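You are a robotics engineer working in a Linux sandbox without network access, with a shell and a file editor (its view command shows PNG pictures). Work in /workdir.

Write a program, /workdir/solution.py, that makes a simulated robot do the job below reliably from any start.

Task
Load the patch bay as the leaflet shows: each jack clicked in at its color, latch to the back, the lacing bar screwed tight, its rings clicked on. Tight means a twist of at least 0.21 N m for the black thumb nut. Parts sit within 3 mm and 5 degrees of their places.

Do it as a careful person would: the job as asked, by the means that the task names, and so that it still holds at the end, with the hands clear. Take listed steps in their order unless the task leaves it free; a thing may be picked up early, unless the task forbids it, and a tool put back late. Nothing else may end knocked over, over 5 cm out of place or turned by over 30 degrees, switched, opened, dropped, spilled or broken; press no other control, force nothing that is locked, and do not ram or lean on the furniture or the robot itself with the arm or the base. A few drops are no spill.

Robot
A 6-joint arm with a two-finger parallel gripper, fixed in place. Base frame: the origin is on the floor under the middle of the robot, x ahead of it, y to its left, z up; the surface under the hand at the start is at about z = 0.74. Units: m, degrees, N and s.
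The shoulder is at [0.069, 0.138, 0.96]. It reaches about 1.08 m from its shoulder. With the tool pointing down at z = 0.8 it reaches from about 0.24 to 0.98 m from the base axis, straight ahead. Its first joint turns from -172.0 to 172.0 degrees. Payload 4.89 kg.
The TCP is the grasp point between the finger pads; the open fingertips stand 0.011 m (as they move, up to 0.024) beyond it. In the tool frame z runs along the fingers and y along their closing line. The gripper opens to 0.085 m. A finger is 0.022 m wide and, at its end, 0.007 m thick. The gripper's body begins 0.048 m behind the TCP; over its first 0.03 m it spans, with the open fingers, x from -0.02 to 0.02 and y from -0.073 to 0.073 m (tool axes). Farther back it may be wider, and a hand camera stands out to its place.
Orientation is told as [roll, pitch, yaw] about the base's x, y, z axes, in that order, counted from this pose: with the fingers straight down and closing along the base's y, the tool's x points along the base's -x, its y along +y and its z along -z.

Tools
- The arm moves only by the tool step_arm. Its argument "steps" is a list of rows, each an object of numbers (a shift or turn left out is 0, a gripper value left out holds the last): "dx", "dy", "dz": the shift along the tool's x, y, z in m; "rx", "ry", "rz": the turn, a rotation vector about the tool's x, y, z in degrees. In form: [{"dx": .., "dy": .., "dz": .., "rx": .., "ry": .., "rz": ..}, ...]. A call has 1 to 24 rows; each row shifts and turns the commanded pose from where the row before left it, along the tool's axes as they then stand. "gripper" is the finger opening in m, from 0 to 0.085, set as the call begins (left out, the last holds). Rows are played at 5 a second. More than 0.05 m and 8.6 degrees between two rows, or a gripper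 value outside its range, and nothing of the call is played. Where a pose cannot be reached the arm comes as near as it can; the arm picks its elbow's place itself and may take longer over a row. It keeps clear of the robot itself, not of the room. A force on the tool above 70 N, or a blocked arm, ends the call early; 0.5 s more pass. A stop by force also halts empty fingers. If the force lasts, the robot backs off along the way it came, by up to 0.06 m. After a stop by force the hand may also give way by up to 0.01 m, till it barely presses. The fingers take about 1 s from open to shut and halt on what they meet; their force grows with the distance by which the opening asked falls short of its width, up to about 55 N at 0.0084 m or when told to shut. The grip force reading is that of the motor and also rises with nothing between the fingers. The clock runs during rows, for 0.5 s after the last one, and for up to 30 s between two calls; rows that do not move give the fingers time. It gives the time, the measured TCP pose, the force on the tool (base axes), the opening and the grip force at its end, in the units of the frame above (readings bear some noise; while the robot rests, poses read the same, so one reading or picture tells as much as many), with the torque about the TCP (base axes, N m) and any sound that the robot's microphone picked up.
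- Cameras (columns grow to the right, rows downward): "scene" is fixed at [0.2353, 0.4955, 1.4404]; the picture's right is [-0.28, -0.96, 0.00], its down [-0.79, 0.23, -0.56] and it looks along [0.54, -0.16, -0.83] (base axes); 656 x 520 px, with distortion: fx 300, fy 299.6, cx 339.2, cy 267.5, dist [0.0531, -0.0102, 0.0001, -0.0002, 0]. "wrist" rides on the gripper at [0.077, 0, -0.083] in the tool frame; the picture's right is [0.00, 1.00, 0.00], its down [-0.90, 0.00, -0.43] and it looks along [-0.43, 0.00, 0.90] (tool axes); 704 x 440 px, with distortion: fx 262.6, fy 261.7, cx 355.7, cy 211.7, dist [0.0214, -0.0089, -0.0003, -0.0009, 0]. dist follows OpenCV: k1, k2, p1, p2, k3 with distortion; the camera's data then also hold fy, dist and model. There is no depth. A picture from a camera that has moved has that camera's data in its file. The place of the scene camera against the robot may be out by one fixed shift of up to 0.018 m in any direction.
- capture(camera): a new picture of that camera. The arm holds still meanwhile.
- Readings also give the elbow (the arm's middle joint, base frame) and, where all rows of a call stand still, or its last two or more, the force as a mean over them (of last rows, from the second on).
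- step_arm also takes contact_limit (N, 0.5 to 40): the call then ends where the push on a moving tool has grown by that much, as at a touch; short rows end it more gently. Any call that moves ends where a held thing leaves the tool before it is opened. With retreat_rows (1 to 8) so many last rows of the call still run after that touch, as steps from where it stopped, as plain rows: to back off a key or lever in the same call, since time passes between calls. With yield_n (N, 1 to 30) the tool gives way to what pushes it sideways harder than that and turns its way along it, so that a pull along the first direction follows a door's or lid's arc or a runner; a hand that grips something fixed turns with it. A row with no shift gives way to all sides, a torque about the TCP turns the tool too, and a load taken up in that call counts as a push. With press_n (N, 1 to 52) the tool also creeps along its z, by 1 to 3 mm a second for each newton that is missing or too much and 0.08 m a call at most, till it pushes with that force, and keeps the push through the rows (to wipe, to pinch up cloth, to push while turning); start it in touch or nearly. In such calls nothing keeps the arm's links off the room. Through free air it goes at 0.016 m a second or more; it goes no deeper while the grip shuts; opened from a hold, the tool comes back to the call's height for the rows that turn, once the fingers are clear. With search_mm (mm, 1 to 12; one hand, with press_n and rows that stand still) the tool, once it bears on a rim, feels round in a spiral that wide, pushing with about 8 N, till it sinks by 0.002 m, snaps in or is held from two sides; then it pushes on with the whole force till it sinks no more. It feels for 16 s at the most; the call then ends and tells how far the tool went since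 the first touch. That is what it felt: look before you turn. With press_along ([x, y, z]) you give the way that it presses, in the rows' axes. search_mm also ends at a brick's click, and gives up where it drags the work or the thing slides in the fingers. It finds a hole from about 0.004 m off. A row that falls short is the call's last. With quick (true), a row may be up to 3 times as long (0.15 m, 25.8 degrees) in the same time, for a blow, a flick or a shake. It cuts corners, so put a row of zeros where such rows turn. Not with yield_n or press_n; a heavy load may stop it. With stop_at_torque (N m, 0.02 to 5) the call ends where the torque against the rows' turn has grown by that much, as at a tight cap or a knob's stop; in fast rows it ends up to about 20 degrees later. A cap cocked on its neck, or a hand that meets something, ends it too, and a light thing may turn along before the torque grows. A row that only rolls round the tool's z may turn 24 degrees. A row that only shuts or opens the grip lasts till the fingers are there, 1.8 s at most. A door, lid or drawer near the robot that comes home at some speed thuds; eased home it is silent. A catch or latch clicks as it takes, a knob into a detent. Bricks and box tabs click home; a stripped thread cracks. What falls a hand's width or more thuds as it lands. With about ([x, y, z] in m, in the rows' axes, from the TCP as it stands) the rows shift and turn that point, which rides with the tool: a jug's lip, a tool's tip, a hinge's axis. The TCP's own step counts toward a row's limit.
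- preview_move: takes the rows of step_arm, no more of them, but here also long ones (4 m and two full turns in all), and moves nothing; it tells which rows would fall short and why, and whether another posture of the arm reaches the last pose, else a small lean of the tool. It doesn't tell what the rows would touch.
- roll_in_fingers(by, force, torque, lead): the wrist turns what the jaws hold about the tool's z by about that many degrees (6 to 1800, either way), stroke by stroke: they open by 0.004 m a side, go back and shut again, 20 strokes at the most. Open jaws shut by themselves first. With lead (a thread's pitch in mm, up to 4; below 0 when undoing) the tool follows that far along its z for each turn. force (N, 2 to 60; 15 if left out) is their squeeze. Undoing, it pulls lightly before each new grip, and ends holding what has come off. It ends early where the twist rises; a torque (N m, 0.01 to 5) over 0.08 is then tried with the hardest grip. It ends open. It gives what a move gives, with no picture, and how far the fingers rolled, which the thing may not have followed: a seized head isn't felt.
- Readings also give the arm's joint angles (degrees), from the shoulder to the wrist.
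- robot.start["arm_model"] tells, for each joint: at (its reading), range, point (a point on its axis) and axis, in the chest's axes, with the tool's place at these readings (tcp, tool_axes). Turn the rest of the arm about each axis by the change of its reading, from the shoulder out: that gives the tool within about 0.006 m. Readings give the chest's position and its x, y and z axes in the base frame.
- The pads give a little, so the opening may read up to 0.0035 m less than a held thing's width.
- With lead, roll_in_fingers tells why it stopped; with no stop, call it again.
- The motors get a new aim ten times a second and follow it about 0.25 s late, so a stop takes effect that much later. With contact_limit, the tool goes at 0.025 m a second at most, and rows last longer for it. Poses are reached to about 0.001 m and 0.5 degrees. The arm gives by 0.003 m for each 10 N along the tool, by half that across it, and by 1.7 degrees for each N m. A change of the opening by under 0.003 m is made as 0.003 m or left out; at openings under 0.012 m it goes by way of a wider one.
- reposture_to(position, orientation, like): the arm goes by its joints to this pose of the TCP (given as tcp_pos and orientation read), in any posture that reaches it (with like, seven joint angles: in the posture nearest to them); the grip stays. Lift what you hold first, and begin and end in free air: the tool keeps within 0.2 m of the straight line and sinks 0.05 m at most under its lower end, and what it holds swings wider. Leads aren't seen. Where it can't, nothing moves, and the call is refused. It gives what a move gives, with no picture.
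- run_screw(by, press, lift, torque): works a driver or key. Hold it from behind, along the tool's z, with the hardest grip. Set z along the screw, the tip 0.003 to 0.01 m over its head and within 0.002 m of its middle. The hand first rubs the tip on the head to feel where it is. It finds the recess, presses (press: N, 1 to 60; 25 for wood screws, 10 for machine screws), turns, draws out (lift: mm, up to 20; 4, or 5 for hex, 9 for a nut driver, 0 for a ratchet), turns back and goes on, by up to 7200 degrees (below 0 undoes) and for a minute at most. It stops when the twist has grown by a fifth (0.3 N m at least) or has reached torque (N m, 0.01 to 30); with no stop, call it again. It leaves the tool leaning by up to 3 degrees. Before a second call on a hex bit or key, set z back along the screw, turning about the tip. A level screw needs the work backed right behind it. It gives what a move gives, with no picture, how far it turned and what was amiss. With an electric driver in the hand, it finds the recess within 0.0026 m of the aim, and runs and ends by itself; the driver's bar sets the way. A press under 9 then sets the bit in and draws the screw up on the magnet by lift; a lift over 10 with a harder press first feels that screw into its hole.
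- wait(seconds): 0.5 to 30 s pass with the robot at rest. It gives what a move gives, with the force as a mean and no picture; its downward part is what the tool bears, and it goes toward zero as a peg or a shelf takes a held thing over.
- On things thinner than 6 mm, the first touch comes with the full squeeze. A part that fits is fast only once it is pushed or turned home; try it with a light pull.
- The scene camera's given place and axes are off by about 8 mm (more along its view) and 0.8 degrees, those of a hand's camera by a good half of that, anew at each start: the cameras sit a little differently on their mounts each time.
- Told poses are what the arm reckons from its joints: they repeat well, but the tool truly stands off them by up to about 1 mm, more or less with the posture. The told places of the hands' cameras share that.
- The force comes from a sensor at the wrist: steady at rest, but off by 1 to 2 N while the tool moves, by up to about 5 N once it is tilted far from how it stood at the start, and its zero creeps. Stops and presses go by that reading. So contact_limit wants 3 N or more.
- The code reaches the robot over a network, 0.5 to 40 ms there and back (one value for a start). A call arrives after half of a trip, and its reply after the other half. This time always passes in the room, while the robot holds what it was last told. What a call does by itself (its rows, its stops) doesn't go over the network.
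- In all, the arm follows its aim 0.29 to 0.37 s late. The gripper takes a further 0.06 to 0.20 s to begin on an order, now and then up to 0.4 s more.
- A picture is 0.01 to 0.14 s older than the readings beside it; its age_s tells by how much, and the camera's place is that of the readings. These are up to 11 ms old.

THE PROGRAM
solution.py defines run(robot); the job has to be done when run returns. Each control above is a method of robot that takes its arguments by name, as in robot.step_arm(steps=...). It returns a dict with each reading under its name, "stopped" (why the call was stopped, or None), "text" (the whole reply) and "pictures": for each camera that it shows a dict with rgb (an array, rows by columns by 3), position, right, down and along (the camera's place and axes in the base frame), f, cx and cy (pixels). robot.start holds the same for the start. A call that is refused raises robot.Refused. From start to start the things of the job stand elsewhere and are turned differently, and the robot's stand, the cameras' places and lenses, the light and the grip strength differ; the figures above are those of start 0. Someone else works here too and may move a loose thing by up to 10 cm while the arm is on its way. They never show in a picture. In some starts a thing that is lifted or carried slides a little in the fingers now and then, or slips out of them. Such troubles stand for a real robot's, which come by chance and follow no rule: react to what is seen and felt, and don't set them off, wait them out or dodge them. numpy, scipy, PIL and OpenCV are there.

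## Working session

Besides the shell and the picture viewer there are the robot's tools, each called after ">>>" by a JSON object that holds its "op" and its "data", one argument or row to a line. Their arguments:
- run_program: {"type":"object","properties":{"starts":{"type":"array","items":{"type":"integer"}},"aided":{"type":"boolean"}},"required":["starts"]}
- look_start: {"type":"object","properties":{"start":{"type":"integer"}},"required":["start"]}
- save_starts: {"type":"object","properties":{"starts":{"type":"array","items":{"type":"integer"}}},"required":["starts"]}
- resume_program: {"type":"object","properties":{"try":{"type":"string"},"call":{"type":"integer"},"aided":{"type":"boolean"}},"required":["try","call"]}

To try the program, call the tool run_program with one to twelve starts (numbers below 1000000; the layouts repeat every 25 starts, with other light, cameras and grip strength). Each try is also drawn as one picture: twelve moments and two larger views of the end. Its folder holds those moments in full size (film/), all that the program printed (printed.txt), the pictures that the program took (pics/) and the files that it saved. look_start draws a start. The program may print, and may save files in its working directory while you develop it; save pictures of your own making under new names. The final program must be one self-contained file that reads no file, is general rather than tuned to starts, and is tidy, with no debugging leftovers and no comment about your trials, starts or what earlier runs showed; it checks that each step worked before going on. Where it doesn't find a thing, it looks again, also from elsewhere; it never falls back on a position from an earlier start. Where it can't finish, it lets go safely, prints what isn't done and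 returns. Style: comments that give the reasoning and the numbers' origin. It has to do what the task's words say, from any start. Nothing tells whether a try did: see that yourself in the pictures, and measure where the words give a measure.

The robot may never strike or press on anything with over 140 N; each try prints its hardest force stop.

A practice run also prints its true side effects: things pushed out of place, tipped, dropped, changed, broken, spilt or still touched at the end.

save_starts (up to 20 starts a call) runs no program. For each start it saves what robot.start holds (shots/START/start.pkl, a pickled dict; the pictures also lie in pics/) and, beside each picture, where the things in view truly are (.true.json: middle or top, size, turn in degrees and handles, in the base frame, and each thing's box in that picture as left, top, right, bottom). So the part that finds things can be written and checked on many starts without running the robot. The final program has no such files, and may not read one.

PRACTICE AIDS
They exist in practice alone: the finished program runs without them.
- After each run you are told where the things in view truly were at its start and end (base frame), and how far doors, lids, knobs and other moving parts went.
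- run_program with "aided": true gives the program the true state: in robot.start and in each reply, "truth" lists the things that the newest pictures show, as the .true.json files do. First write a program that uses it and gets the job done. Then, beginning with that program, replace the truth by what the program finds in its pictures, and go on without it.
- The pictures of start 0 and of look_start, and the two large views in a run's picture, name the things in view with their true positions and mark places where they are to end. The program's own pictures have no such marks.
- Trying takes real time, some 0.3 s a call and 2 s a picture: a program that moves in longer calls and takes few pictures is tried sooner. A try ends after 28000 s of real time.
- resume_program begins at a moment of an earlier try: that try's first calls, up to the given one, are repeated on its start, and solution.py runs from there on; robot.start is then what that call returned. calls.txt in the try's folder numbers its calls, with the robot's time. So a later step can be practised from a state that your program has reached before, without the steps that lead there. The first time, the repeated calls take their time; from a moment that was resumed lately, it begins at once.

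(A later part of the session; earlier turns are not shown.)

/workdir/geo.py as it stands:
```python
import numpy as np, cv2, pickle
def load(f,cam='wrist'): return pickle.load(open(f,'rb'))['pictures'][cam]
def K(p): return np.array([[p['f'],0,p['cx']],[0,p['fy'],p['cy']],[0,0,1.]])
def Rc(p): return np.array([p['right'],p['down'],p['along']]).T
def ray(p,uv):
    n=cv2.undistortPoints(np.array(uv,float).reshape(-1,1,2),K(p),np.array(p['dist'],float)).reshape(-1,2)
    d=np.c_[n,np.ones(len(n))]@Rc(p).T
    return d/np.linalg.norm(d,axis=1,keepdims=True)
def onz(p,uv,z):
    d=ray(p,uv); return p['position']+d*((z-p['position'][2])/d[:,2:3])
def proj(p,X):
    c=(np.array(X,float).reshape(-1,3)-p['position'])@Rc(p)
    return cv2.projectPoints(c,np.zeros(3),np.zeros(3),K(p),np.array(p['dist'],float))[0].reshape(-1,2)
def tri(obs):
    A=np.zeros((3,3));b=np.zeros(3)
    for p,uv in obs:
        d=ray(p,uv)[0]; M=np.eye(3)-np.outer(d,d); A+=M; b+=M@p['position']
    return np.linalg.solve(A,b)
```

View /workdir/v/a.png

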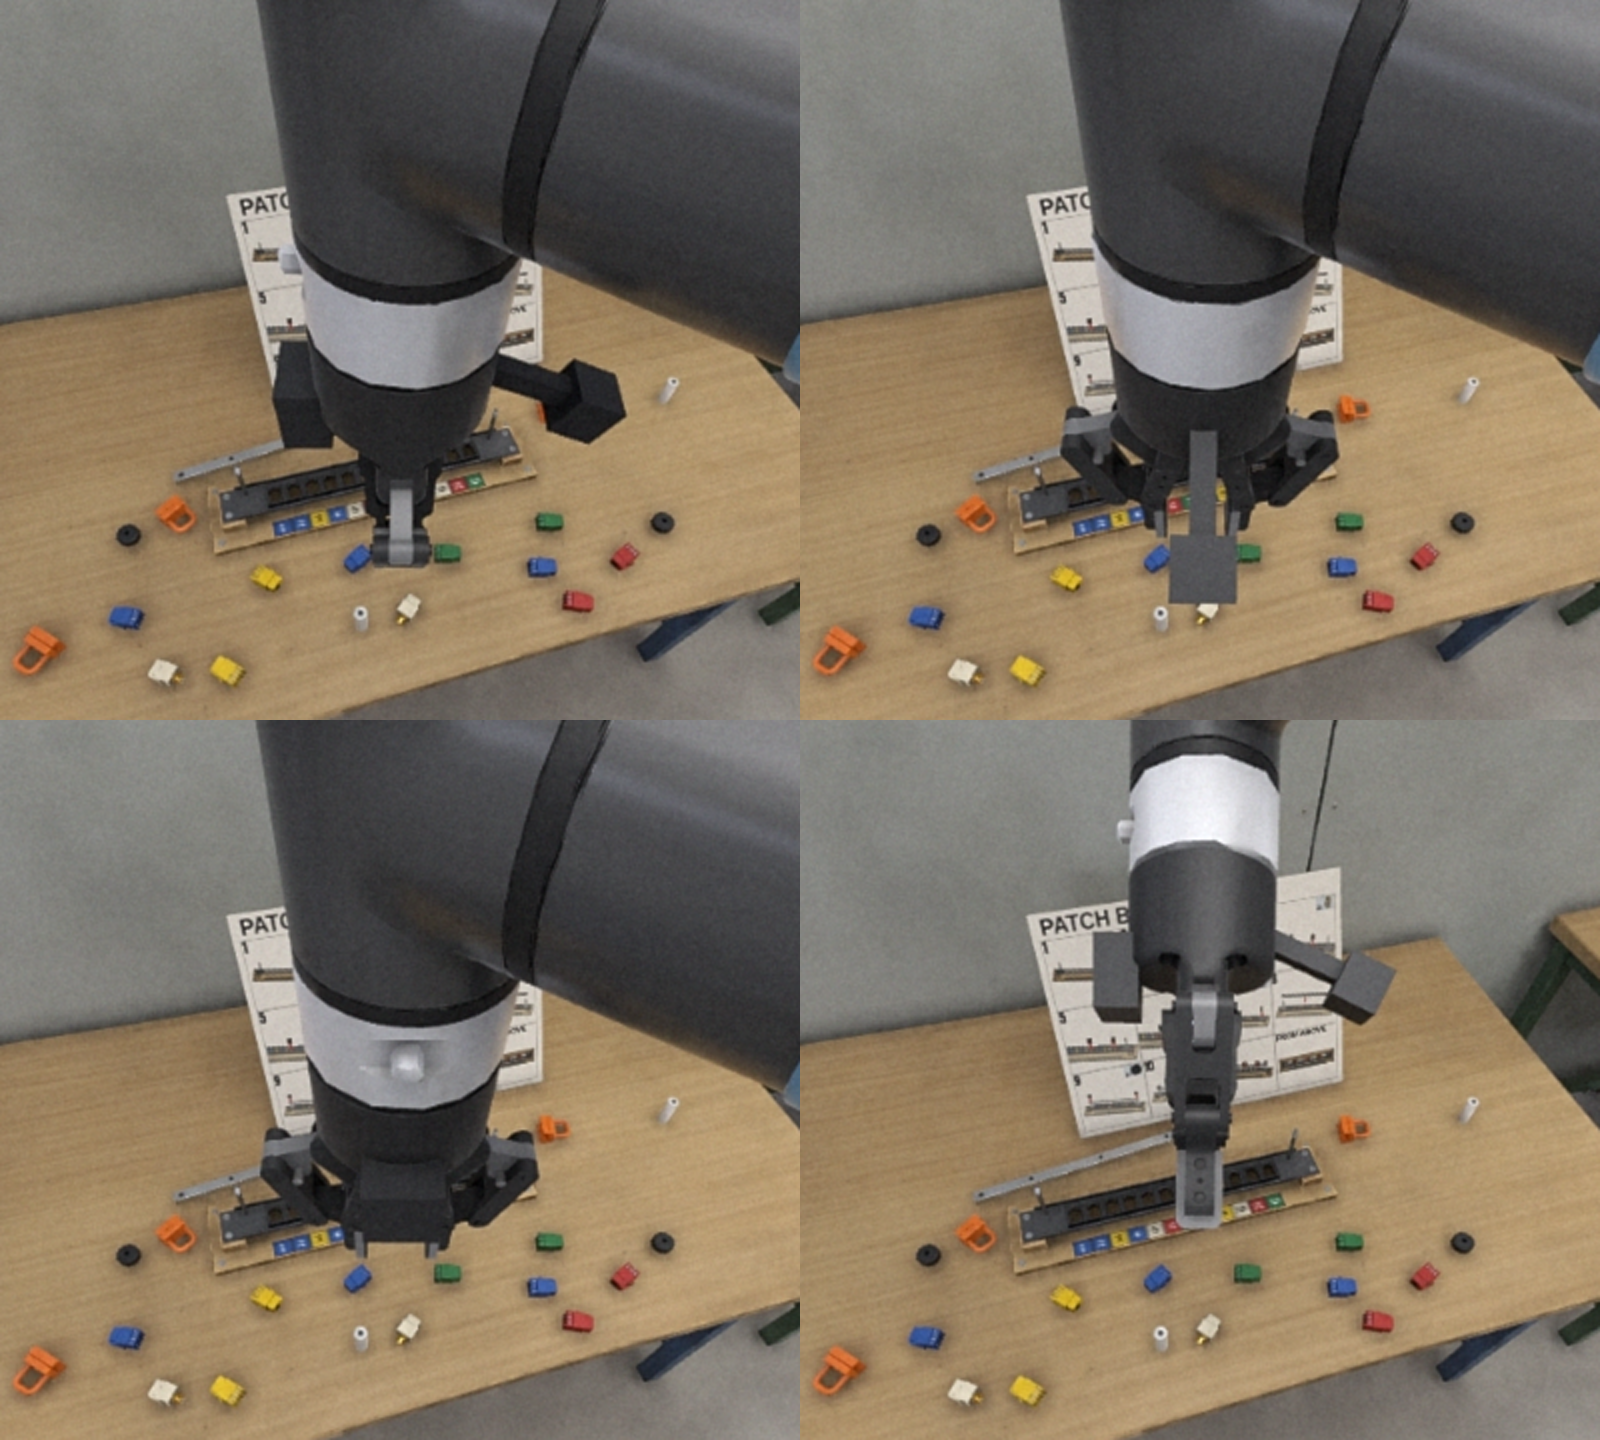

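```bash
cd /workdir; cat > dev.py <<'E'
import numpy as np, cv2, math, pickle, os
from scipy.spatial.transform import Rotation as Rot
R0=np.diag([-1.,1.,-1.])
def rotm(v): return cv2.Rodrigues(np.asarray(v,float))[0]
def rotv(R): return Rot.from_matrix(R).as_rotvec()
def R_of(o): return Rot.from_euler('xyz',o,degrees=True).as_matrix()@R0
def tool(yaw,pitch=0): return R_of([0,pitch,yaw])
def hdg(a): return np.array([math.cos(math.radians(a)),math.sin(math.radians(a)),0.])
CAM_P=np.array([0.077,0,-0.083]); CAM_A=np.array([-0.4307,0,0.9025])
class Kin:
    def __init__(s,start):
        m=start['arm_model']; k=[0,1,3,4,5,6]; s.k=k
        c=np.array(start['chest position'])
        s.q0=np.radians(np.array(m['at'])[k]); s.lim=np.radians(np.array(m['range'])[k])
        s.pt=np.array(m['point'])[k]+c; s.ax=np.array(m['axis'])[k]; s.ax/=np.linalg.norm(s.ax,axis=1,keepdims=True)
        s.p0=np.array(m['tcp'])+c; s.R0=np.array(m['tool_axes']).T
    def fk(s,q):
        R=np.eye(3);t=np.zeros(3);P=[];W=[]
        for i in range(6):
            P.append(R@s.pt[i]+t);W.append(R@s.ax[i])
            Ri=rotm(s.ax[i]*(q[i]-s.q0[i])); t=t+R@(s.pt[i]-Ri@s.pt[i]); R=R@Ri
        return R@s.p0+t,R@s.R0,np.array(P),np.array(W)
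class A:
    def __init__(s,robot):
        s.r=robot; s.last=robot.start; s.p=np.array(s.last['tcp_pos']); o=s.last['orientation']
        s.R=R_of(o); s.yaw=o[2]; s.pitch=o[1]
    def pose(s): return np.array(s.last['tcp_pos']),R_of(s.last['orientation'])
    def rep(s,tag=''):
        r=s.last; p,R=s.pose()
        snd=[l for l in r['text'].split('\n') if 'sound' in l or 'heard' in l]
        print(tag,r['time'],r['tcp_pos'],'e',np.round((p-s.p)*1000,1),r['orientation'],'F',r['force'],'T',r['torque'],'w',r['width'],r['grasp_force'],(r['stopped'] or '')[:70],snd or '')
    def go(s,p,yaw=None,pitch=None,lin=0.045,ang=8,hold=0,tag=None,**k):
        p=np.array(p,float); yaw=s.yaw if yaw is None else yaw; pitch=s.pitch if pitch is None else pitch
        n=max(1,math.ceil(np.linalg.norm(p-s.p)/lin-1e-6),math.ceil(math.hypot(yaw-s.yaw,pitch-s.pitch)/ang))
        rows=[];pp,R=s.p,s.R
        for i in range(1,n+1):
            pn=s.p+(p-s.p)*i/n; Rn=tool(s.yaw+(yaw-s.yaw)*i/n,s.pitch+(pitch-s.pitch)*i/n)
            d=R.T@(pn-pp); r=np.degrees(rotv(R.T@Rn))
            rows.append(dict(zip(('dx','dy','dz','rx','ry','rz'),map(float,[*d,*r])))); pp,R=pn,Rn
        rows+=[{}]*hold
        p0=s.p
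        s.p,s.R,s.yaw,s.pitch=p,R,yaw,pitch
        while rows:
            s.last=s.r.step_arm(steps=rows[:24],**k); rows=rows[24:]
            if s.last['stopped']:
                d=(p-p0)/max(np.linalg.norm(p-p0),1e-9); s.p=p0+d*((s.pose()[0]-p0)@d); break
        if tag is not None or s.last['stopped'] or np.linalg.norm(s.pose()[0]-s.p)>0.003: s.rep(tag or 'go')
        return s.last
    def by(s,d,**k): return s.go(s.p+np.array(d,float),**k)
    def grip(s,w,n=1,tag=None):
        s.last=s.r.step_arm(steps=[{}]*n,gripper=w)
        if tag: s.rep(tag)
    def snap(s,name,cam='wrist'):
        r=s.r.capture(camera=cam); p=r['pictures'][cam]
        cv2.imwrite(name+'.png',p['rgb'][...,::-1]); pickle.dump({**r,'prev':s.last},open(name+'.pkl','wb'))
        return p
    def view(s,name,t,dist,yaw,pitch,off=12):
        # target appears off degrees above the optical axis
        R=tool(yaw,pitch); a=math.radians(25.5-off)
        p=np.array(t)-dist*(R@[-math.sin(a),0,math.cos(a)])-R@CAM_P
        s.go(p,yaw,pitch,hold=1); s.snap(name)
E
cat > solution.py <<'E'
import sys; sys.path.insert(0,'/workdir')
from dev import *
def run(robot):
    a=A(robot)
    a.go([0.6,0.3,0.98],0,0)
    k=0
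    for y,yaw,pitch,d in [(0.39,0,13,0.26),(0.30,0,13,0.20),(0.48,0,13,0.20),(0.48,0,-10,0.22),(0.3,0,-10,0.22),(0.39,0,35,0.24),(0.39,45,13,0.24),(0.39,90,13,0.24),(0.50,90,0,0.21),(0.28,90,20,0.23),(0.39,140,13,0.24),(0.39,170,13,0.24),(0.39,-45,13,0.24),(0.39,-90,13,0.24),(0.28,-90,0,0.21),(0.50,-90,20,0.23),(0.39,-135,13,0.24),(0.55,0,13,0.21),(0.23,0,13,0.21)]:
        a.view(f'P{k}',[0.625,y,0.77],d,yaw,pitch); k+=1
    a.go([0.55,0.35,0.92],0,0)
    for n,t in dict(J=[0.523,0.337,0.748],C=[0.465,0.41,0.748]).items():
      k=0
      for yaw,pitch in [(0,13),(0,-15),(80,13),(80,-15),(165,13),(165,-15),(-100,13),(-100,-15)]:
        a.view(f'{n}{k}',t,0.145 if pitch>0 else 0.135,yaw,pitch); k+=1
    a.go([0.55,0.45,0.95],0,0)
    a.go([0.66,0.1,0.95],0,0)
    k=0
    for yaw,pitch in [(0,13),(0,-15),(80,13),(80,-15),(-100,13),(-100,-15)]:
        a.view(f'R{k}',[0.688,0.115,0.752],0.165 if pitch>0 else 0.15,yaw,pitch); k+=1
    a.go([0.55,0.05,0.9],0,0)
    k=0
    for yaw,pitch in [(0,13),(0,-25),(80,-25)]:
        a.view(f'N{k}',[0.483,0.053,0.75],0.145 if pitch>0 else 0.12,yaw,pitch); k+=1
    a.go([0.65,-0.05,0.9],0,0)
    k=0
    for yaw,pitch in [(0,13),(0,-25),(80,-25)]:
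        a.view(f'S{k}',[0.68,-0.062,0.77],0.15 if pitch>0 else 0.135,yaw,pitch); k+=1
E
```

```text
(no output)
```

>>> {"op": "run_program", "data": {
  "starts": [0]
}}

```text
start 0: the program ran to its end; ended at 135 s after 103 calls; force stops 0; side effects: none; picture: runs/006_start0/film.png
truly, at the start (base frame, m): lacing bar middle [0.747, 0.482, 0.748], turned -83.0 degrees; bar spacer middle [0.465, 0.464, 0.761], turned -88.0 degrees; bar spacer middle [0.68, -0.062, 0.761], turned -142.0 degrees; blue network jack middle [0.474, 0.229, 0.748], turned -103.0 degrees; blue network jack middle [0.546, 0.727, 0.748], turned 66.0 degrees; yellow network jack middle [0.452, 0.622, 0.748], turned 46.0 degrees; blue network jack middle [0.544, 0.449, 0.748], turned 119.0 degrees; cream coax coupler middle [0.465, 0.41, 0.748], turned -43.0 degrees; red network jack middle [0.421, 0.205, 0.748], turned -114.0 degrees; green network jack middle [0.523, 0.337, 0.748], turned -105.0 degrees; blue network jack middle [0.38, 0.665, 0.748], turned -179.0 degrees; yellow network jack middle [0.55, 0.562, 0.748], turned -134.0 degrees; cream coax coupler middle [0.468, 0.685, 0.748], turned 59.0 degrees; red network jack middle [0.456, 0.123, 0.748], turned 114.0 degrees; green network jack middle [0.53, 0.194, 0.748], turned -106.0 degrees; black thumb nut middle [0.655, 0.72, 0.749], turned -120.0 degrees
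truly, at the end (base frame, m): lacing bar middle [0.747, 0.482, 0.748], turned -83.0 degrees; bar spacer middle [0.465, 0.464, 0.761], turned -88.0 degrees; bar spacer middle [0.68, -0.062, 0.761], turned -142.0 degrees; blue network jack middle [0.474, 0.229, 0.748], turned -103.0 degrees; blue network jack middle [0.546, 0.727, 0.748], turned 66.0 degrees; yellow network jack middle [0.452, 0.622, 0.748], turned 46.0 degrees; blue network jack middle [0.544, 0.449, 0.748], turned 119.0 degrees; cream coax coupler middle [0.465, 0.41, 0.748], turned -43.0 degrees; red network jack middle [0.421, 0.205, 0.748], turned -114.0 degrees; green network jack middle [0.523, 0.337, 0.748], turned -105.0 degrees; blue network jack middle [0.38, 0.665, 0.748], turned -179.0 degrees; yellow network jack middle [0.55, 0.562, 0.748], turned -134.0 degrees; cream coax coupler middle [0.468, 0.685, 0.748], turned 59.0 degrees; red network jack middle [0.456, 0.123, 0.748], turned 114.0 degrees; green network jack middle [0.53, 0.194, 0.748], turned -106.0 degrees; black thumb nut middle [0.655, 0.72, 0.749], turned -120.0 degrees
1] e [-1.6 -2.2 -6.7] [-0.5, 14.4, 164.8] F [1.4, 0.7, 0.0] T [-0.11, 0.18, -0.03] w 0.085 0.0  
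go 84.6 [0.433, 0.4155, 0.8007] e [-1.6 -2.6 -5.7] [-0.5, -13.5, 165.1] F [0.8, -1.1, 0.7] T [0.12, 0.07, -0.05] w 0.085 0.0  
go 93.0 [0.4528, 0.3531, 0.7893] e [-2.6 -2.6 -5.5] [1.5, 13.3, -99.6] F [1.2, -0.6, -0.3] T [0.1, 0.16, 0.02] w 0.085 0.2  
go 94.7 [0.4577, 0.376, 0.801] e [-1.8 -3.  -5.4] [1.4, -14.7, -100.2] F [0.5, -0.1, -0.4] T [-0.03, 0.03, -0.01] w 0.085 0.1  
go 98.0 [0.5436, 0.4476, 0.9473] e [-6.4 -2.4 -2.7] [0.0, -1.4, 0.1] F [0.4, -0.4, -0.8] T [0.06, 0.03, 0.0] w 0.085 0.2  
go 100.5 [0.6539, 0.0966, 0.9494] e [-6.1 -3.4 -0.6] [0.3, -1.3, 0.0] F [0.2, -0.3, 0.2] T [0.01, -0.01, -0.02] w 0.085 0.1  
go 102.2 [0.7403, 0.1121, 0.821] e [-2.6 -2.9  2.2] [0.0, 11.4, 0.0] F [0.6, -0.6, 0.5] T [0.09, 0.05, -0.02] w 0.085 0.0  
go 103.9 [0.7099, 0.1121, 0.8252] e [-2.4 -2.9  1.6] [0.0, -16.6, 0.0] F [1.4, 0.3, 0.0] T [-0.05, 0.16, -0.02] w 0.085 0.0  
go 107.0 [0.6956, 0.1669, 0.8198] e [-1.9 -2.2  1. ] [-1.4, 12.7, 79.8] F [0.4, 0.5, 0.4] T [-0.07, 0.02, 0.0] w 0.085 0.1  
go 108.7 [0.6899, 0.1363, 0.8245] e [-2.3 -2.6  0.9] [-1.8, -15.1, 80.4] F [1.4, -0.2, 0.4] T [0.02, 0.18, 0.0] w 0.085 0.1  
go 114.2 [0.6758, 0.0581, 0.8185] e [-2.7 -2.8 -0.3] [1.4, 13.4, -99.7] F [1.3, -1.0, 0.6] T [0.11, 0.17, 0.03] w 0.085 0.1  
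go 116.0 [0.6813, 0.0883, 0.8241] e [-2.5 -2.8  0.5] [1.7, -14.7, -100.2] F [0.0, 0.4, -1.0] T [-0.11, -0.03, 0.02] w 0.085 0.1  
go 119.3 [0.5452, 0.0474, 0.8965] e [-4.8 -2.6 -3.5] [0.2, -1.6, -0.2] F [0.3, -0.5, -0.1] T [0.09, 0.01, -0.04] w 0.085 0.0  
go 120.8 [0.5356, 0.0502, 0.7931] e [-2.5 -2.8 -3.7] [0.1, 11.3, -0.2] F [0.7, -0.8, 0.4] T [0.08, 0.06, -0.01] w 0.085 0.0  
go 122.7 [0.5112, 0.0499, 0.7965] e [-2.  -3.1 -4.7] [0.1, -26.7, -0.2] F [1.5, 0.4, -0.8] T [-0.04, 0.1, -0.06] w 0.085 0.1  
go 125.6 [0.4866, 0.0799, 0.7963] e [-1.6 -2.8 -4.9] [-1.7, -25.4, 80.8] F [2.1, -1.9, 0.2] T [0.25, 0.23, 0.09] w 0.085 0.0  
go 128.5 [0.6454, -0.0533, 0.8997] e [-4.6 -3.3 -0.3] [-0.1, -1.5, -0.1] F [0.3, 0.2, -0.4] T [-0.06, 0.03, -0.01] w 0.085 0.0  
go 130.0 [0.7327, -0.0645, 0.8228] e [-2.3 -2.5  1. ] [0.1, 11.5, -0.1] F [0.1, -0.7, 0.1] T [0.1, -0.01, -0.01] w 0.085 0.1  
go 131.9 [0.698, -0.0646, 0.8332] e [-2.8 -2.6  0.2] [0.1, -26.6, -0.1] F [1.5, 1.0, -0.6] T [-0.11, 0.13, -0.11] w 0.085 0.0  
go 134.8 [0.681, -0.044, 0.8331] e [-2.6 -2.5  0.1] [-1.9, -25.4, 80.8] F [1.2, -1.2, 0.6] T [0.15, 0.12, 0.03] w 0.085 0.0
```

```bash
cd /workdir; cut -c1-110 runs/006_start0/printed.txt | head -24; python3 - <<'E'
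import pickle
for k in range(19):
    r=pickle.load(open(f'/workdir/runs/006_start0/P{k}.pkl','rb'))['prev']; print(k,r['time'],r['tcp_pos'],r['orientation'],r['joint angles'],r['stopped'], r['text'].split('\n')[-1][:80])
E
```

```text
go 12.0 [0.7252, 0.3876, 0.882] e [-3.2 -2.4  0.9] [0.0, 33.6, 0.2] F [0.2, -0.6, 0.9] T [0.05, -0.07, -0.04] 
go 14.3 [0.6589, 0.4254, 0.9112] e [-4.5 -3.  -0.6] [-1.2, 11.8, 44.6] F [0.7, 0.1, -0.5] T [-0.03, 0.08, -0.0
go 16.5 [0.6204, 0.4417, 0.9108] e [-4.6 -2.6 -1. ] [-1.6, 13.1, 89.7] F [0.7, 0.6, -0.7] T [-0.11, 0.06, -0.0
go 17.8 [0.6212, 0.5254, 0.8898] e [-3.8 -2.6 -1.4] [-1.3, -0.1, 90.0] F [1.0, -0.6, -0.2] T [0.06, 0.1, -0.01
go 19.5 [0.6212, 0.3476, 0.8921] e [-3.8 -2.4 -2.1] [-1.7, 20.0, 89.4] F [0.0, 1.2, -0.7] T [-0.21, -0.02, 0.0
go 21.8 [0.5791, 0.4229, 0.9091] e [-4.3 -2.  -2.7] [-1.0, 13.8, 140.0] F [0.7, 0.4, -0.6] T [-0.06, 0.04, -0.
go 23.5 [0.5673, 0.3966, 0.909] e [-4.3 -2.8 -2.8] [-0.3, 14.4, 170.0] F [1.1, 0.5, -0.2] T [-0.08, 0.13, -0.0
go 30.5 [0.6588, 0.3496, 0.9117] e [-4.6 -2.  -0.1] [1.3, 11.9, -44.8] F [0.9, -0.7, 0.1] T [0.08, 0.1, -0.02]
go 32.6 [0.6212, 0.3333, 0.9101] e [-3.8 -2.4 -1.7] [1.3, 13.3, -89.7] F [0.8, -0.6, -0.4] T [0.09, 0.11, -0.0
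go 33.9 [0.6211, 0.2492, 0.8898] e [-3.9 -2.8 -1.4] [1.3, 0.3, -90.3] F [1.0, -0.3, -0.5] T [0.02, 0.11, 0.0] 
go 35.6 [0.6208, 0.428, 0.8927] e [-4.2 -2.  -1.5] [1.6, 20.1, -89.5] F [1.0, -1.7, 0.0] T [0.23, 0.08, 0.02] 
go 37.8 [0.5825, 0.3493, 0.909] e [-4.1 -2.3 -2.8] [1.1, 14.4, -134.8] F [1.1, -0.5, -0.6] T [0.07, 0.14, 0.01
go 42.1 [0.6756, 0.5469, 0.8813] e [-3.9 -3.1 -0.5] [0.0, 11.6, 0.2] F [0.7, -0.5, -0.2] T [0.05, 0.08, -0.02]
go 44.6 [0.6759, 0.2273, 0.8812] e [-3.6 -2.7 -0.6] [0.1, 11.6, 0.1] F [0.5, 0.1, -0.1] T [-0.03, 0.06, -0.02]
go 46.3 [0.545, 0.3473, 0.9167] e [-5.  -2.7 -3.3] [-0.2, -1.4, 0.1] F [0.8, 0.1, -0.2] T [0.0, 0.08, -0.01] w
go 47.8 [0.5769, 0.3348, 0.7913] e [-1.2 -2.2 -3.5] [0.1, 11.7, 0.1] F [0.1, -0.6, 0.4] T [0.07, -0.04, -0.02]
go 49.5 [0.5528, 0.3342, 0.803] e [-1.6 -2.8 -3.4] [0.1, -16.5, 0.1] F [1.0, 0.6, -0.6] T [-0.06, 0.1, -0.05] 
go 52.6 [0.5305, 0.3887, 0.7913] e [-2.1 -2.6 -3.5] [-1.3, 12.7, 79.7] F [1.1, -0.2, -0.9] T [-0.02, 0.12, -0.
go 54.3 [0.5269, 0.3651, 0.8023] e [-1.6 -2.9 -4.1] [-1.4, -15.5, 80.5] F [1.6, -0.6, 0.2] T [0.08, 0.2, 0.0] 
go 57.7 [0.4681, 0.3486, 0.79] e [-1.7 -2.7 -4.8] [-0.4, 14.3, 164.8] F [1.1, 0.5, -0.1] T [-0.06, 0.11, -0.02
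go 59.4 [0.4909, 0.3423, 0.8015] e [-1.7 -2.8 -4.9] [-0.4, -13.8, 165.1] F [0.1, -0.9, -0.2] T [0.14, 0.0, -0.
go 67.8 [0.5117, 0.2802, 0.7905] e [-1.7 -2.5 -4.3] [1.5, 13.2, -99.6] F [1.0, -0.6, 0.3] T [0.05, 0.15, 0.0] 
go 69.5 [0.5155, 0.3035, 0.8024] e [-2.  -2.5 -4. ] [1.3, -14.6, -100.5] F [0.1, -0.1, -0.6] T [-0.04, -0.03, 
go 73.0 [0.5185, 0.4073, 0.7906] e [-1.6 -2.7 -4.2] [0.2, 11.4, -0.1] F [0.9, -0.9, -0.2] T [0.12, 0.11, -0.03
0 3.4 [0.679, 0.3902, 0.9317] [-0.1, 12.8, 0.0] [20.2, 42.2, 0.0, 60.5, 90.7, 85.7, 19.8] None chest axes: [[1.0, 0.0, 0.0], [0.0, 1.0, 0.0], [0.0, 0.0, 1.0]]
1 4.9 [0.6791, 0.3001, 0.8723] [0.2, 13.2, -0.1] [13.5, 39.4, 0.0, 74.5, 101.0, 86.8, 13.2] None chest axes: [[1.0, -0.0001, 0.0], [0.0001, 1.0, 0.0], [0.0, 0.0, 1.0]]
2 6.8 [0.6791, 0.4805, 0.872] [0.1, 13.2, 0.0] [26.1, 52.6, 0.0, 50.7, 91.4, 84.1, 25.5] None chest axes: [[1.0, 0.0001, 0.0], [-0.0001, 1.0, 0.0], [0.0, 0.0, 1.0]]
3 8.3 [0.6277, 0.4803, 0.9038] [-0.1, -10.1, 0.0] [31.6, 36.1, 0.0, 80.6, 125.3, 95.3, 31.2] None chest axes: [[1.0, 0.0001, 0.0], [-0.0001, 1.0, 0.0], [0.0, 0.0, 1.0]]
4 10.0 [0.627, 0.3003, 0.9042] [0.0, -10.0, 0.0] [17.0, 23.5, 0.0, 101.4, 134.5, 92.9, 16.7] None chest axes: [[1.0, -0.0001, 0.0], [0.0001, 1.0, 0.0], [0.0, 0.0, 1.0]]
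5 12.0 [0.7252, 0.3876, 0.882] [0.0, 33.6, 0.2] [17.2, 71.9, 0.0, 11.4, 51.0, 80.7, 14.3] None chest axes: [[1.0, 0.0, 0.0], [0.0, 1.0, 0.0], [0.0, 0.0, 1.0]]
6 14.3 [0.6589, 0.4254, 0.9112] [-1.2, 11.8, 44.6] [26.5, 43.8, 0.0, 61.0, 93.9, 94.8, -17.8] None chest axes: [[1.0, 0.0001, 0.0], [-0.0001, 1.0, 0.0], [0.0, 0.0, 1.0]]
7 16.5 [0.6204, 0.4417, 0.9108] [-1.6, 13.1, 89.7] [31.5, 38.5, 0.0, 71.8, 104.8, 102.0, -57.8] None chest axes: [[1.0, 0.0, 0.0], [0.0, 1.0, 0.0], [0.0, 0.0, 1.0]]
8 17.8 [0.6212, 0.5254, 0.8898] [-1.3, -0.1, 90.0] [33.3, 42.6, 0.0, 68.9, 112.6, 90.6, -56.7] None chest axes: [[1.0, 0.0, 0.0], [0.0, 1.0, 0.0], [0.0, 0.0, 1.0]]
9 19.5 [0.6212, 0.3476, 0.8921] [-1.7, 20.0, 89.4] [26.8, 34.5, 0.0, 82.4, 108.9, 108.5, -61.6] None chest axes: [[1.0, -0.0001, 0.0], [0.0001, 1.0, 0.0], [0.0, 0.0, 1.0]]
10 21.8 [0.5791, 0.4229, 0.9091] [-1.0, 13.8, 140.0] [32.3, 28.8, 0.0, 91.5, 125.5, 102.9, -108.4] None chest axes: [[1.0, 0.0, 0.0], [0.0, 1.0, 0.0], [0.0, 0.0, 1.0]]
11 23.5 [0.5673, 0.3966, 0.909] [-0.3, 14.4, 170.0] [29.4, 23.7, 0.0, 101.4, 136.5, 98.8, -141.6] None chest axes: [[1.0, 0.0, 0.0], [0.0, 1.0, 0.0], [0.0, 0.0, 1.0]]
12 30.5 [0.6588, 0.3496, 0.9117] [1.3, 11.9, -44.8] [15.2, 33.1, 0.0, 80.9, 109.1, 79.1, 59.7] None chest axes: [[1.0, 0.0, 0.0], [0.0, 1.0, 0.0], [0.0, 0.0, 1.0]]
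13 32.6 [0.6212, 0.3333, 0.9101] [1.3, 13.3, -89.7] [14.1, 24.4, 0.0, 97.9, 126.9, 77.4, 104.5] None chest axes: [[1.0, 0.0, 0.0], [0.0, 1.0, 0.0], [0.0, 0.0, 1.0]]
14 33.9 [0.6211, 0.2492, 0.8898] [1.3, 0.3, -90.3] [11.4, 23.5, 0.0, 100.7, 125.5, 90.0, 101.6] None chest axes: [[1.0, 0.0, 0.0], [0.0, 1.0, 0.0], [0.0, 0.0, 1.0]]
15 35.6 [0.6208, 0.428, 0.8927] [1.6, 20.1, -89.5] [20.0, 30.6, 0.0, 93.6, 132.7, 71.7, 111.1] None chest axes: [[1.0, 0.0001, 0.0], [-0.0001, 1.0, 0.0], [0.0, 0.0, 1.0]]
16 37.8 [0.5825, 0.3493, 0.909] [1.1, 14.4, -134.8] [19.4, 19.9, 0.0, 107.7, 141.1, 84.8, 154.9] None chest axes: [[1.0, 0.0, 0.0], [0.0, 1.0, 0.0], [0.0, 0.0, 1.0]]
17 42.1 [0.6756, 0.5469, 0.8813] [0.0, 11.6, 0.2] [30.5, 58.5, 0.0, 38.2, 86.7, 84.1, 29.8] None chest axes: [[1.0, 0.0001, 0.0], [-0.0001, 1.0, 0.0], [0.0, 0.0, 1.0]]
18 44.6 [0.6759, 0.2273, 0.8812] [0.1, 11.6, 0.1] [7.9, 34.3, 0.0, 81.9, 104.7, 88.3, 7.6] None chest axes: [[1.0, -0.0001, 0.0], [0.0001, 1.0, 0.0], [0.0, 0.0, 1.0]]
```

```bash
cd /workdir; cat > ba.py <<'E'
from geo import *
import glob, itertools
from scipy.optimize import least_squares
from scipy.spatial.transform import Rotation as Rot
fs=[f'runs/006_start0/P{k}.pkl' for k in range(19)]
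P=[load(f) for f in fs]
sift=cv2.SIFT_create(contrastThreshold=0.02,enable_precise_upscale=True)
mask=np.full((440,704),255,np.uint8); mask[240:]=0
F=[sift.detectAndCompute(cv2.cvtColor(p['rgb'],cv2.COLOR_RGB2GRAY),mask) for p in P]
M=[]
for i,j in itertools.combinations(range(len(P)),2):
    m=cv2.BFMatcher().knnMatch(F[i][1],F[j][1],k=2)
    for a,b in m:
        if a.distance<0.7*b.distance and F[i][0][a.queryIdx].size<7:
            u,v=F[i][0][a.queryIdx].pt,F[j][0][a.trainIdx].pt
            X=tri([(P[i],u),(P[j],v)])
            if 0.72<X[2]<0.9 and np.abs(proj(P[i],X)-u).max()<10 and np.abs(proj(P[j],X)-v).max()<10: M.append((i,j,ray(P[i],u)[0]@Rc(P[i]),ray(P[j],v)[0]@Rc(P[j])))
print(len(M))
I=np.array([m[0] for m in M]);J=np.array([m[1] for m in M]);U=np.array([m[2] for m in M]);V=np.array([m[3] for m in M])
RR=np.array([Rc(p) for p in P]);PP=np.array([p['position'] for p in P])
def res(x):
    R=RR@Rot.from_rotvec(x[:3]).as_matrix(); p=PP+RR@x[3:6]
    if len(x)>6: p=p+x[6:].reshape(-1,3)
    a=np.einsum('nij,nj->ni',R[I],U);b=np.einsum('nij,nj->ni',R[J],V)
    n=np.cross(a,b); n/=np.linalg.norm(n,axis=1,keepdims=True)
    r=np.sum(n*(p[J]-p[I]),1)*1000
    return r if len(x)==6 else np.r_[r,x[6:]*1000*1.0]
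print(np.median(np.abs(res(np.zeros(6)))))
s=least_squares(res,np.zeros(6),loss='cauchy',f_scale=0.5,x_scale=1e-3); print(np.degrees(s.x[:3]),s.x[3:]*1000,np.median(np.abs(s.fun)))
s=least_squares(res,np.r_[s.x,np.zeros(3*len(P))],loss='soft_l1',f_scale=0.3,x_scale=1e-3); print(np.degrees(s.x[:3]),s.x[3:6]*1000,np.median(np.abs(s.fun))); print(np.round(s.x[6:].reshape(-1,3)*1000,2).T)
np.save('he0.npy',s.x[:6])
E
python3 ba.py
cat >> geo.py <<'E'
def loadc(f,he=None):
    p=dict(load(f)); he=np.load('/workdir/he0.npy') if he is None else he
    R=Rc(p); p['position']=p['position']+R@he[3:]; R=R@cv2.Rodrigues(he[:3])[0]
    p['right'],p['down'],p['along']=R.T
    return p
def ortho(p,o,ex,ey,nx,ny,s):
    u,v=np.meshgrid((np.arange(nx)-nx/2)*s,(np.arange(ny)-ny/2)*s)
    X=np.array(o)+u[...,None]*np.array(ex)+v[...,None]*np.array(ey)
    c=(X-p['position'])@Rc(p); x=c[...,0]/c[...,2]; y=c[...,1]/c[...,2]; r=x*x+y*y; k=p['dist']
    g=1+k[0]*r+k[1]*r*r
    U=(x*g+2*k[2]*x*y+k[3]*(r+2*x*x))*p['f']+p['cx'];V=(y*g+k[2]*(r+2*y*y)+2*k[3]*x*y)*p['fy']+p['cy']
    return cv2.remap(p['rgb'][...,::-1],U.astype('f4'),V.astype('f4'),cv2.INTER_CUBIC)
E
python3 - <<'E'
from geo import *
P=[loadc(f'runs/006_start0/P{k}.pkl') for k in range(19)]
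# plane sweep for heights
def sweep(c,sx,sy,zs,ks):
    out=[]
    for z in zs:
        A=[cv2.cvtColor(ortho(P[k],[*c,z],[0,-1,0],[-1,0,0],int(sy/.0005),int(sx/.0005),.0005),cv2.COLOR_BGR2GRAY).astype(float) for k in ks]
        A=[a-cv2.GaussianBlur(a,(0,0),4) for a in A]; A=np.array([a.ravel()/np.linalg.norm(a) for a in A])
        out.append(np.linalg.norm(A.mean(0)))
    i=np.argmax(out); return round(zs[i],4),round(out[i],3)
print('strip',sweep([0.592,0.39],0.016,0.1,np.arange(0.74,0.77,0.0002),[0,1,2,3,4,6,7,12,13]))
print('plate',sweep([0.635,0.39],0.03,0.1,np.arange(0.75,0.79,0.0002),[0,1,2,3,4,6,7,12,13]))
ims=[ortho(P[0],[0.63,0.39,z],[0,-1,0],[-1,0,0],1900,600,.00025) for z in (0.752,0.772)]
cv2.imwrite('v/a.png',np.vstack(ims))
E
```

```text
3146
3.4833940897056674
[-0.35403903  0.35952275  0.4081187 ] [-2.52053438  5.89369188 -2.76976746] 0.21640154195713657
[-0.76026307  0.27695712  0.36196435] [ -1.12210794 -19.04797981  98.37158793] 0.10677947783754035
[[-6.400e-01 -4.000e-02 -4.000e-02 -1.000e-01  3.100e-01 -3.890e+00
  -6.000e-02  4.000e-02 -4.000e-02  2.100e-01  3.800e-01  2.000e-01
   1.400e-01  9.000e-02  2.000e-02  1.100e-01 -2.000e-01 -2.000e-02
  -1.300e-01]
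 [-1.140e+00  4.114e+01 -4.363e+01 -4.333e+01  4.138e+01  2.500e-01
   4.100e-01  1.900e-01 -5.250e+01  5.115e+01 -2.600e-01  1.100e-01
  -9.000e-02 -3.000e-02  5.263e+01 -5.124e+01 -9.000e-02 -7.512e+01
   7.532e+01]
 [-1.438e+01  1.362e+01  1.364e+01  4.160e+00  4.100e+00 -3.540e+00
  -4.500e+00 -4.310e+00  1.015e+01  3.000e-01 -3.790e+00 -4.270e+00
  -4.570e+00 -4.300e+00  9.920e+00  9.000e-02 -3.890e+00  9.840e+00
   1.042e+01]]
strip (np.float64(0.745), np.float64(0.489))
plate (np.float64(0.7614), np.float64(0.638))
```

View /workdir/v/a.png

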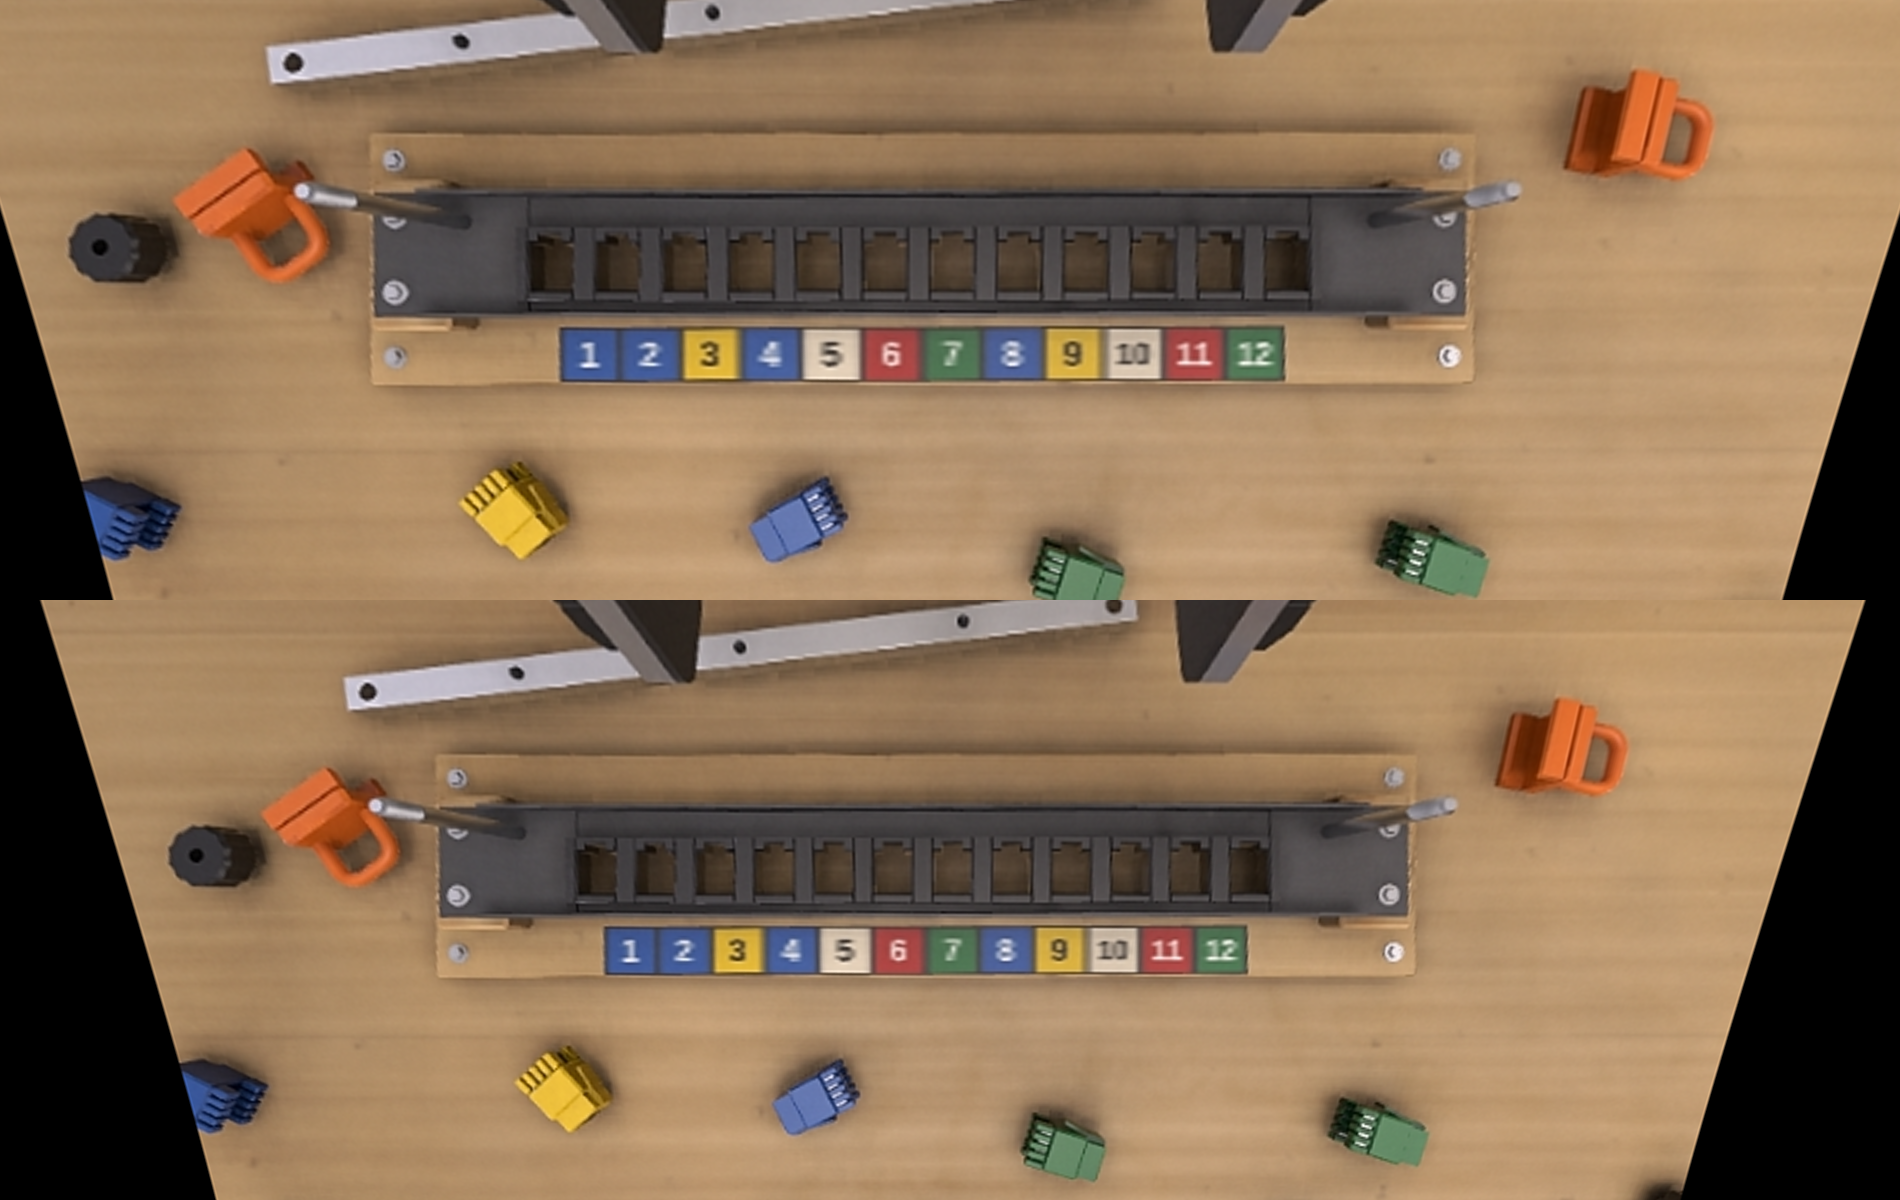

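```bash
cd /workdir; python3 - <<'E'
s=open('ba.py').read()
s=s.replace("r=np.sum(n*(p[J]-p[I]),1)*1000","r=np.sum(n*(p[J]-p[I]),1)*1000; d=p[J]-p[I]; c=np.sum(a*b,1); t=(np.sum(d*a,1)-c*np.sum(d*b,1))/(1-c*c); t2=(c*np.sum(d*a,1)-np.sum(d*b,1))/(1-c*c); r=r*0.2/np.clip((t+t2)/2,0.02,1)")
s=s.replace("loss='soft_l1',f_scale=0.3","loss='soft_l1',f_scale=0.5").replace("x[6:]*1000*1.0]","np.repeat(x[6:]*1000*0.3,30)]")
open('ba.py','w').write(s)
E
python3 ba.py
python3 - <<'E'
from geo import *
P=[loadc(f'runs/006_start0/P{k}.pkl') for k in range(19)]
def sweep(c,sx,sy,zs,ks):
    out=[]
    for z in zs:
        A=[cv2.cvtColor(ortho(P[k],[*c,z],[0,-1,0],[-1,0,0],int(sy/.0005),int(sx/.0005),.0005),cv2.COLOR_BGR2GRAY).astype(float) for k in ks]
        A=[a-cv2.GaussianBlur(a,(0,0),4) for a in A]; A=np.array([a.ravel()/np.linalg.norm(a) for a in A])
        out.append(np.linalg.norm(A.mean(0)))
    i=np.argmax(out); return round(zs[i],4),round(out[i],3)
zs=sweep([0.592,0.39],0.016,0.1,np.arange(0.74,0.77,0.0002),[0,1,2,3,4,6,7,12,13]);print('strip',zs)
zp=sweep([0.635,0.39],0.03,0.1,np.arange(0.75,0.79,0.0002),[0,1,2,3,4,6,7,12,13]);print('plate',zp)
print('table',sweep([0.55,0.39],0.03,0.05,np.arange(0.73,0.76,0.0002),[0,1,2,3,4,6,7,12,13]))
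ims=[ortho(P[0],[0.625,0.39,z],[0,-1,0],[-1,0,0],1900,500,.00025) for z in (zs[0],zp[0])]
cv2.imwrite('v/a.png',np.vstack(ims))
E
```

```text
3146
2.791924522519454
[-0.37395196  0.35838917  0.40726756] [-2.51457606  5.80863212 -2.7802001 ] 0.16362728313370153
[-1.20658274  0.18578516  0.33345611] [-1.66055186  2.10416758 -3.13719791] 0.10977708584141051
[[-0.54  0.43  0.29 -0.08 -0.03  0.01 -0.39 -0.13  0.02  0.24 -0.03  0.03
  -0.08 -0.05  0.   -0.13 -0.05  0.21  0.25]
 [ 0.02 -0.16  0.05  0.08  0.12  0.04 -0.04 -0.32  0.22  0.05 -0.13 -0.21
   0.22  0.38 -0.   -0.04  0.14 -0.13 -0.28]
 [-0.2   0.31  0.02 -0.08  0.09 -0.17 -0.95 -0.03  0.76 -0.98  0.29 -0.23
  -0.46  0.09  0.77 -0.63  0.7  -0.11  0.76]]
strip (np.float64(0.7516), np.float64(0.788))
plate (np.float64(0.7512), np.float64(0.728))
table (np.float64(0.739), np.float64(0.758))
```

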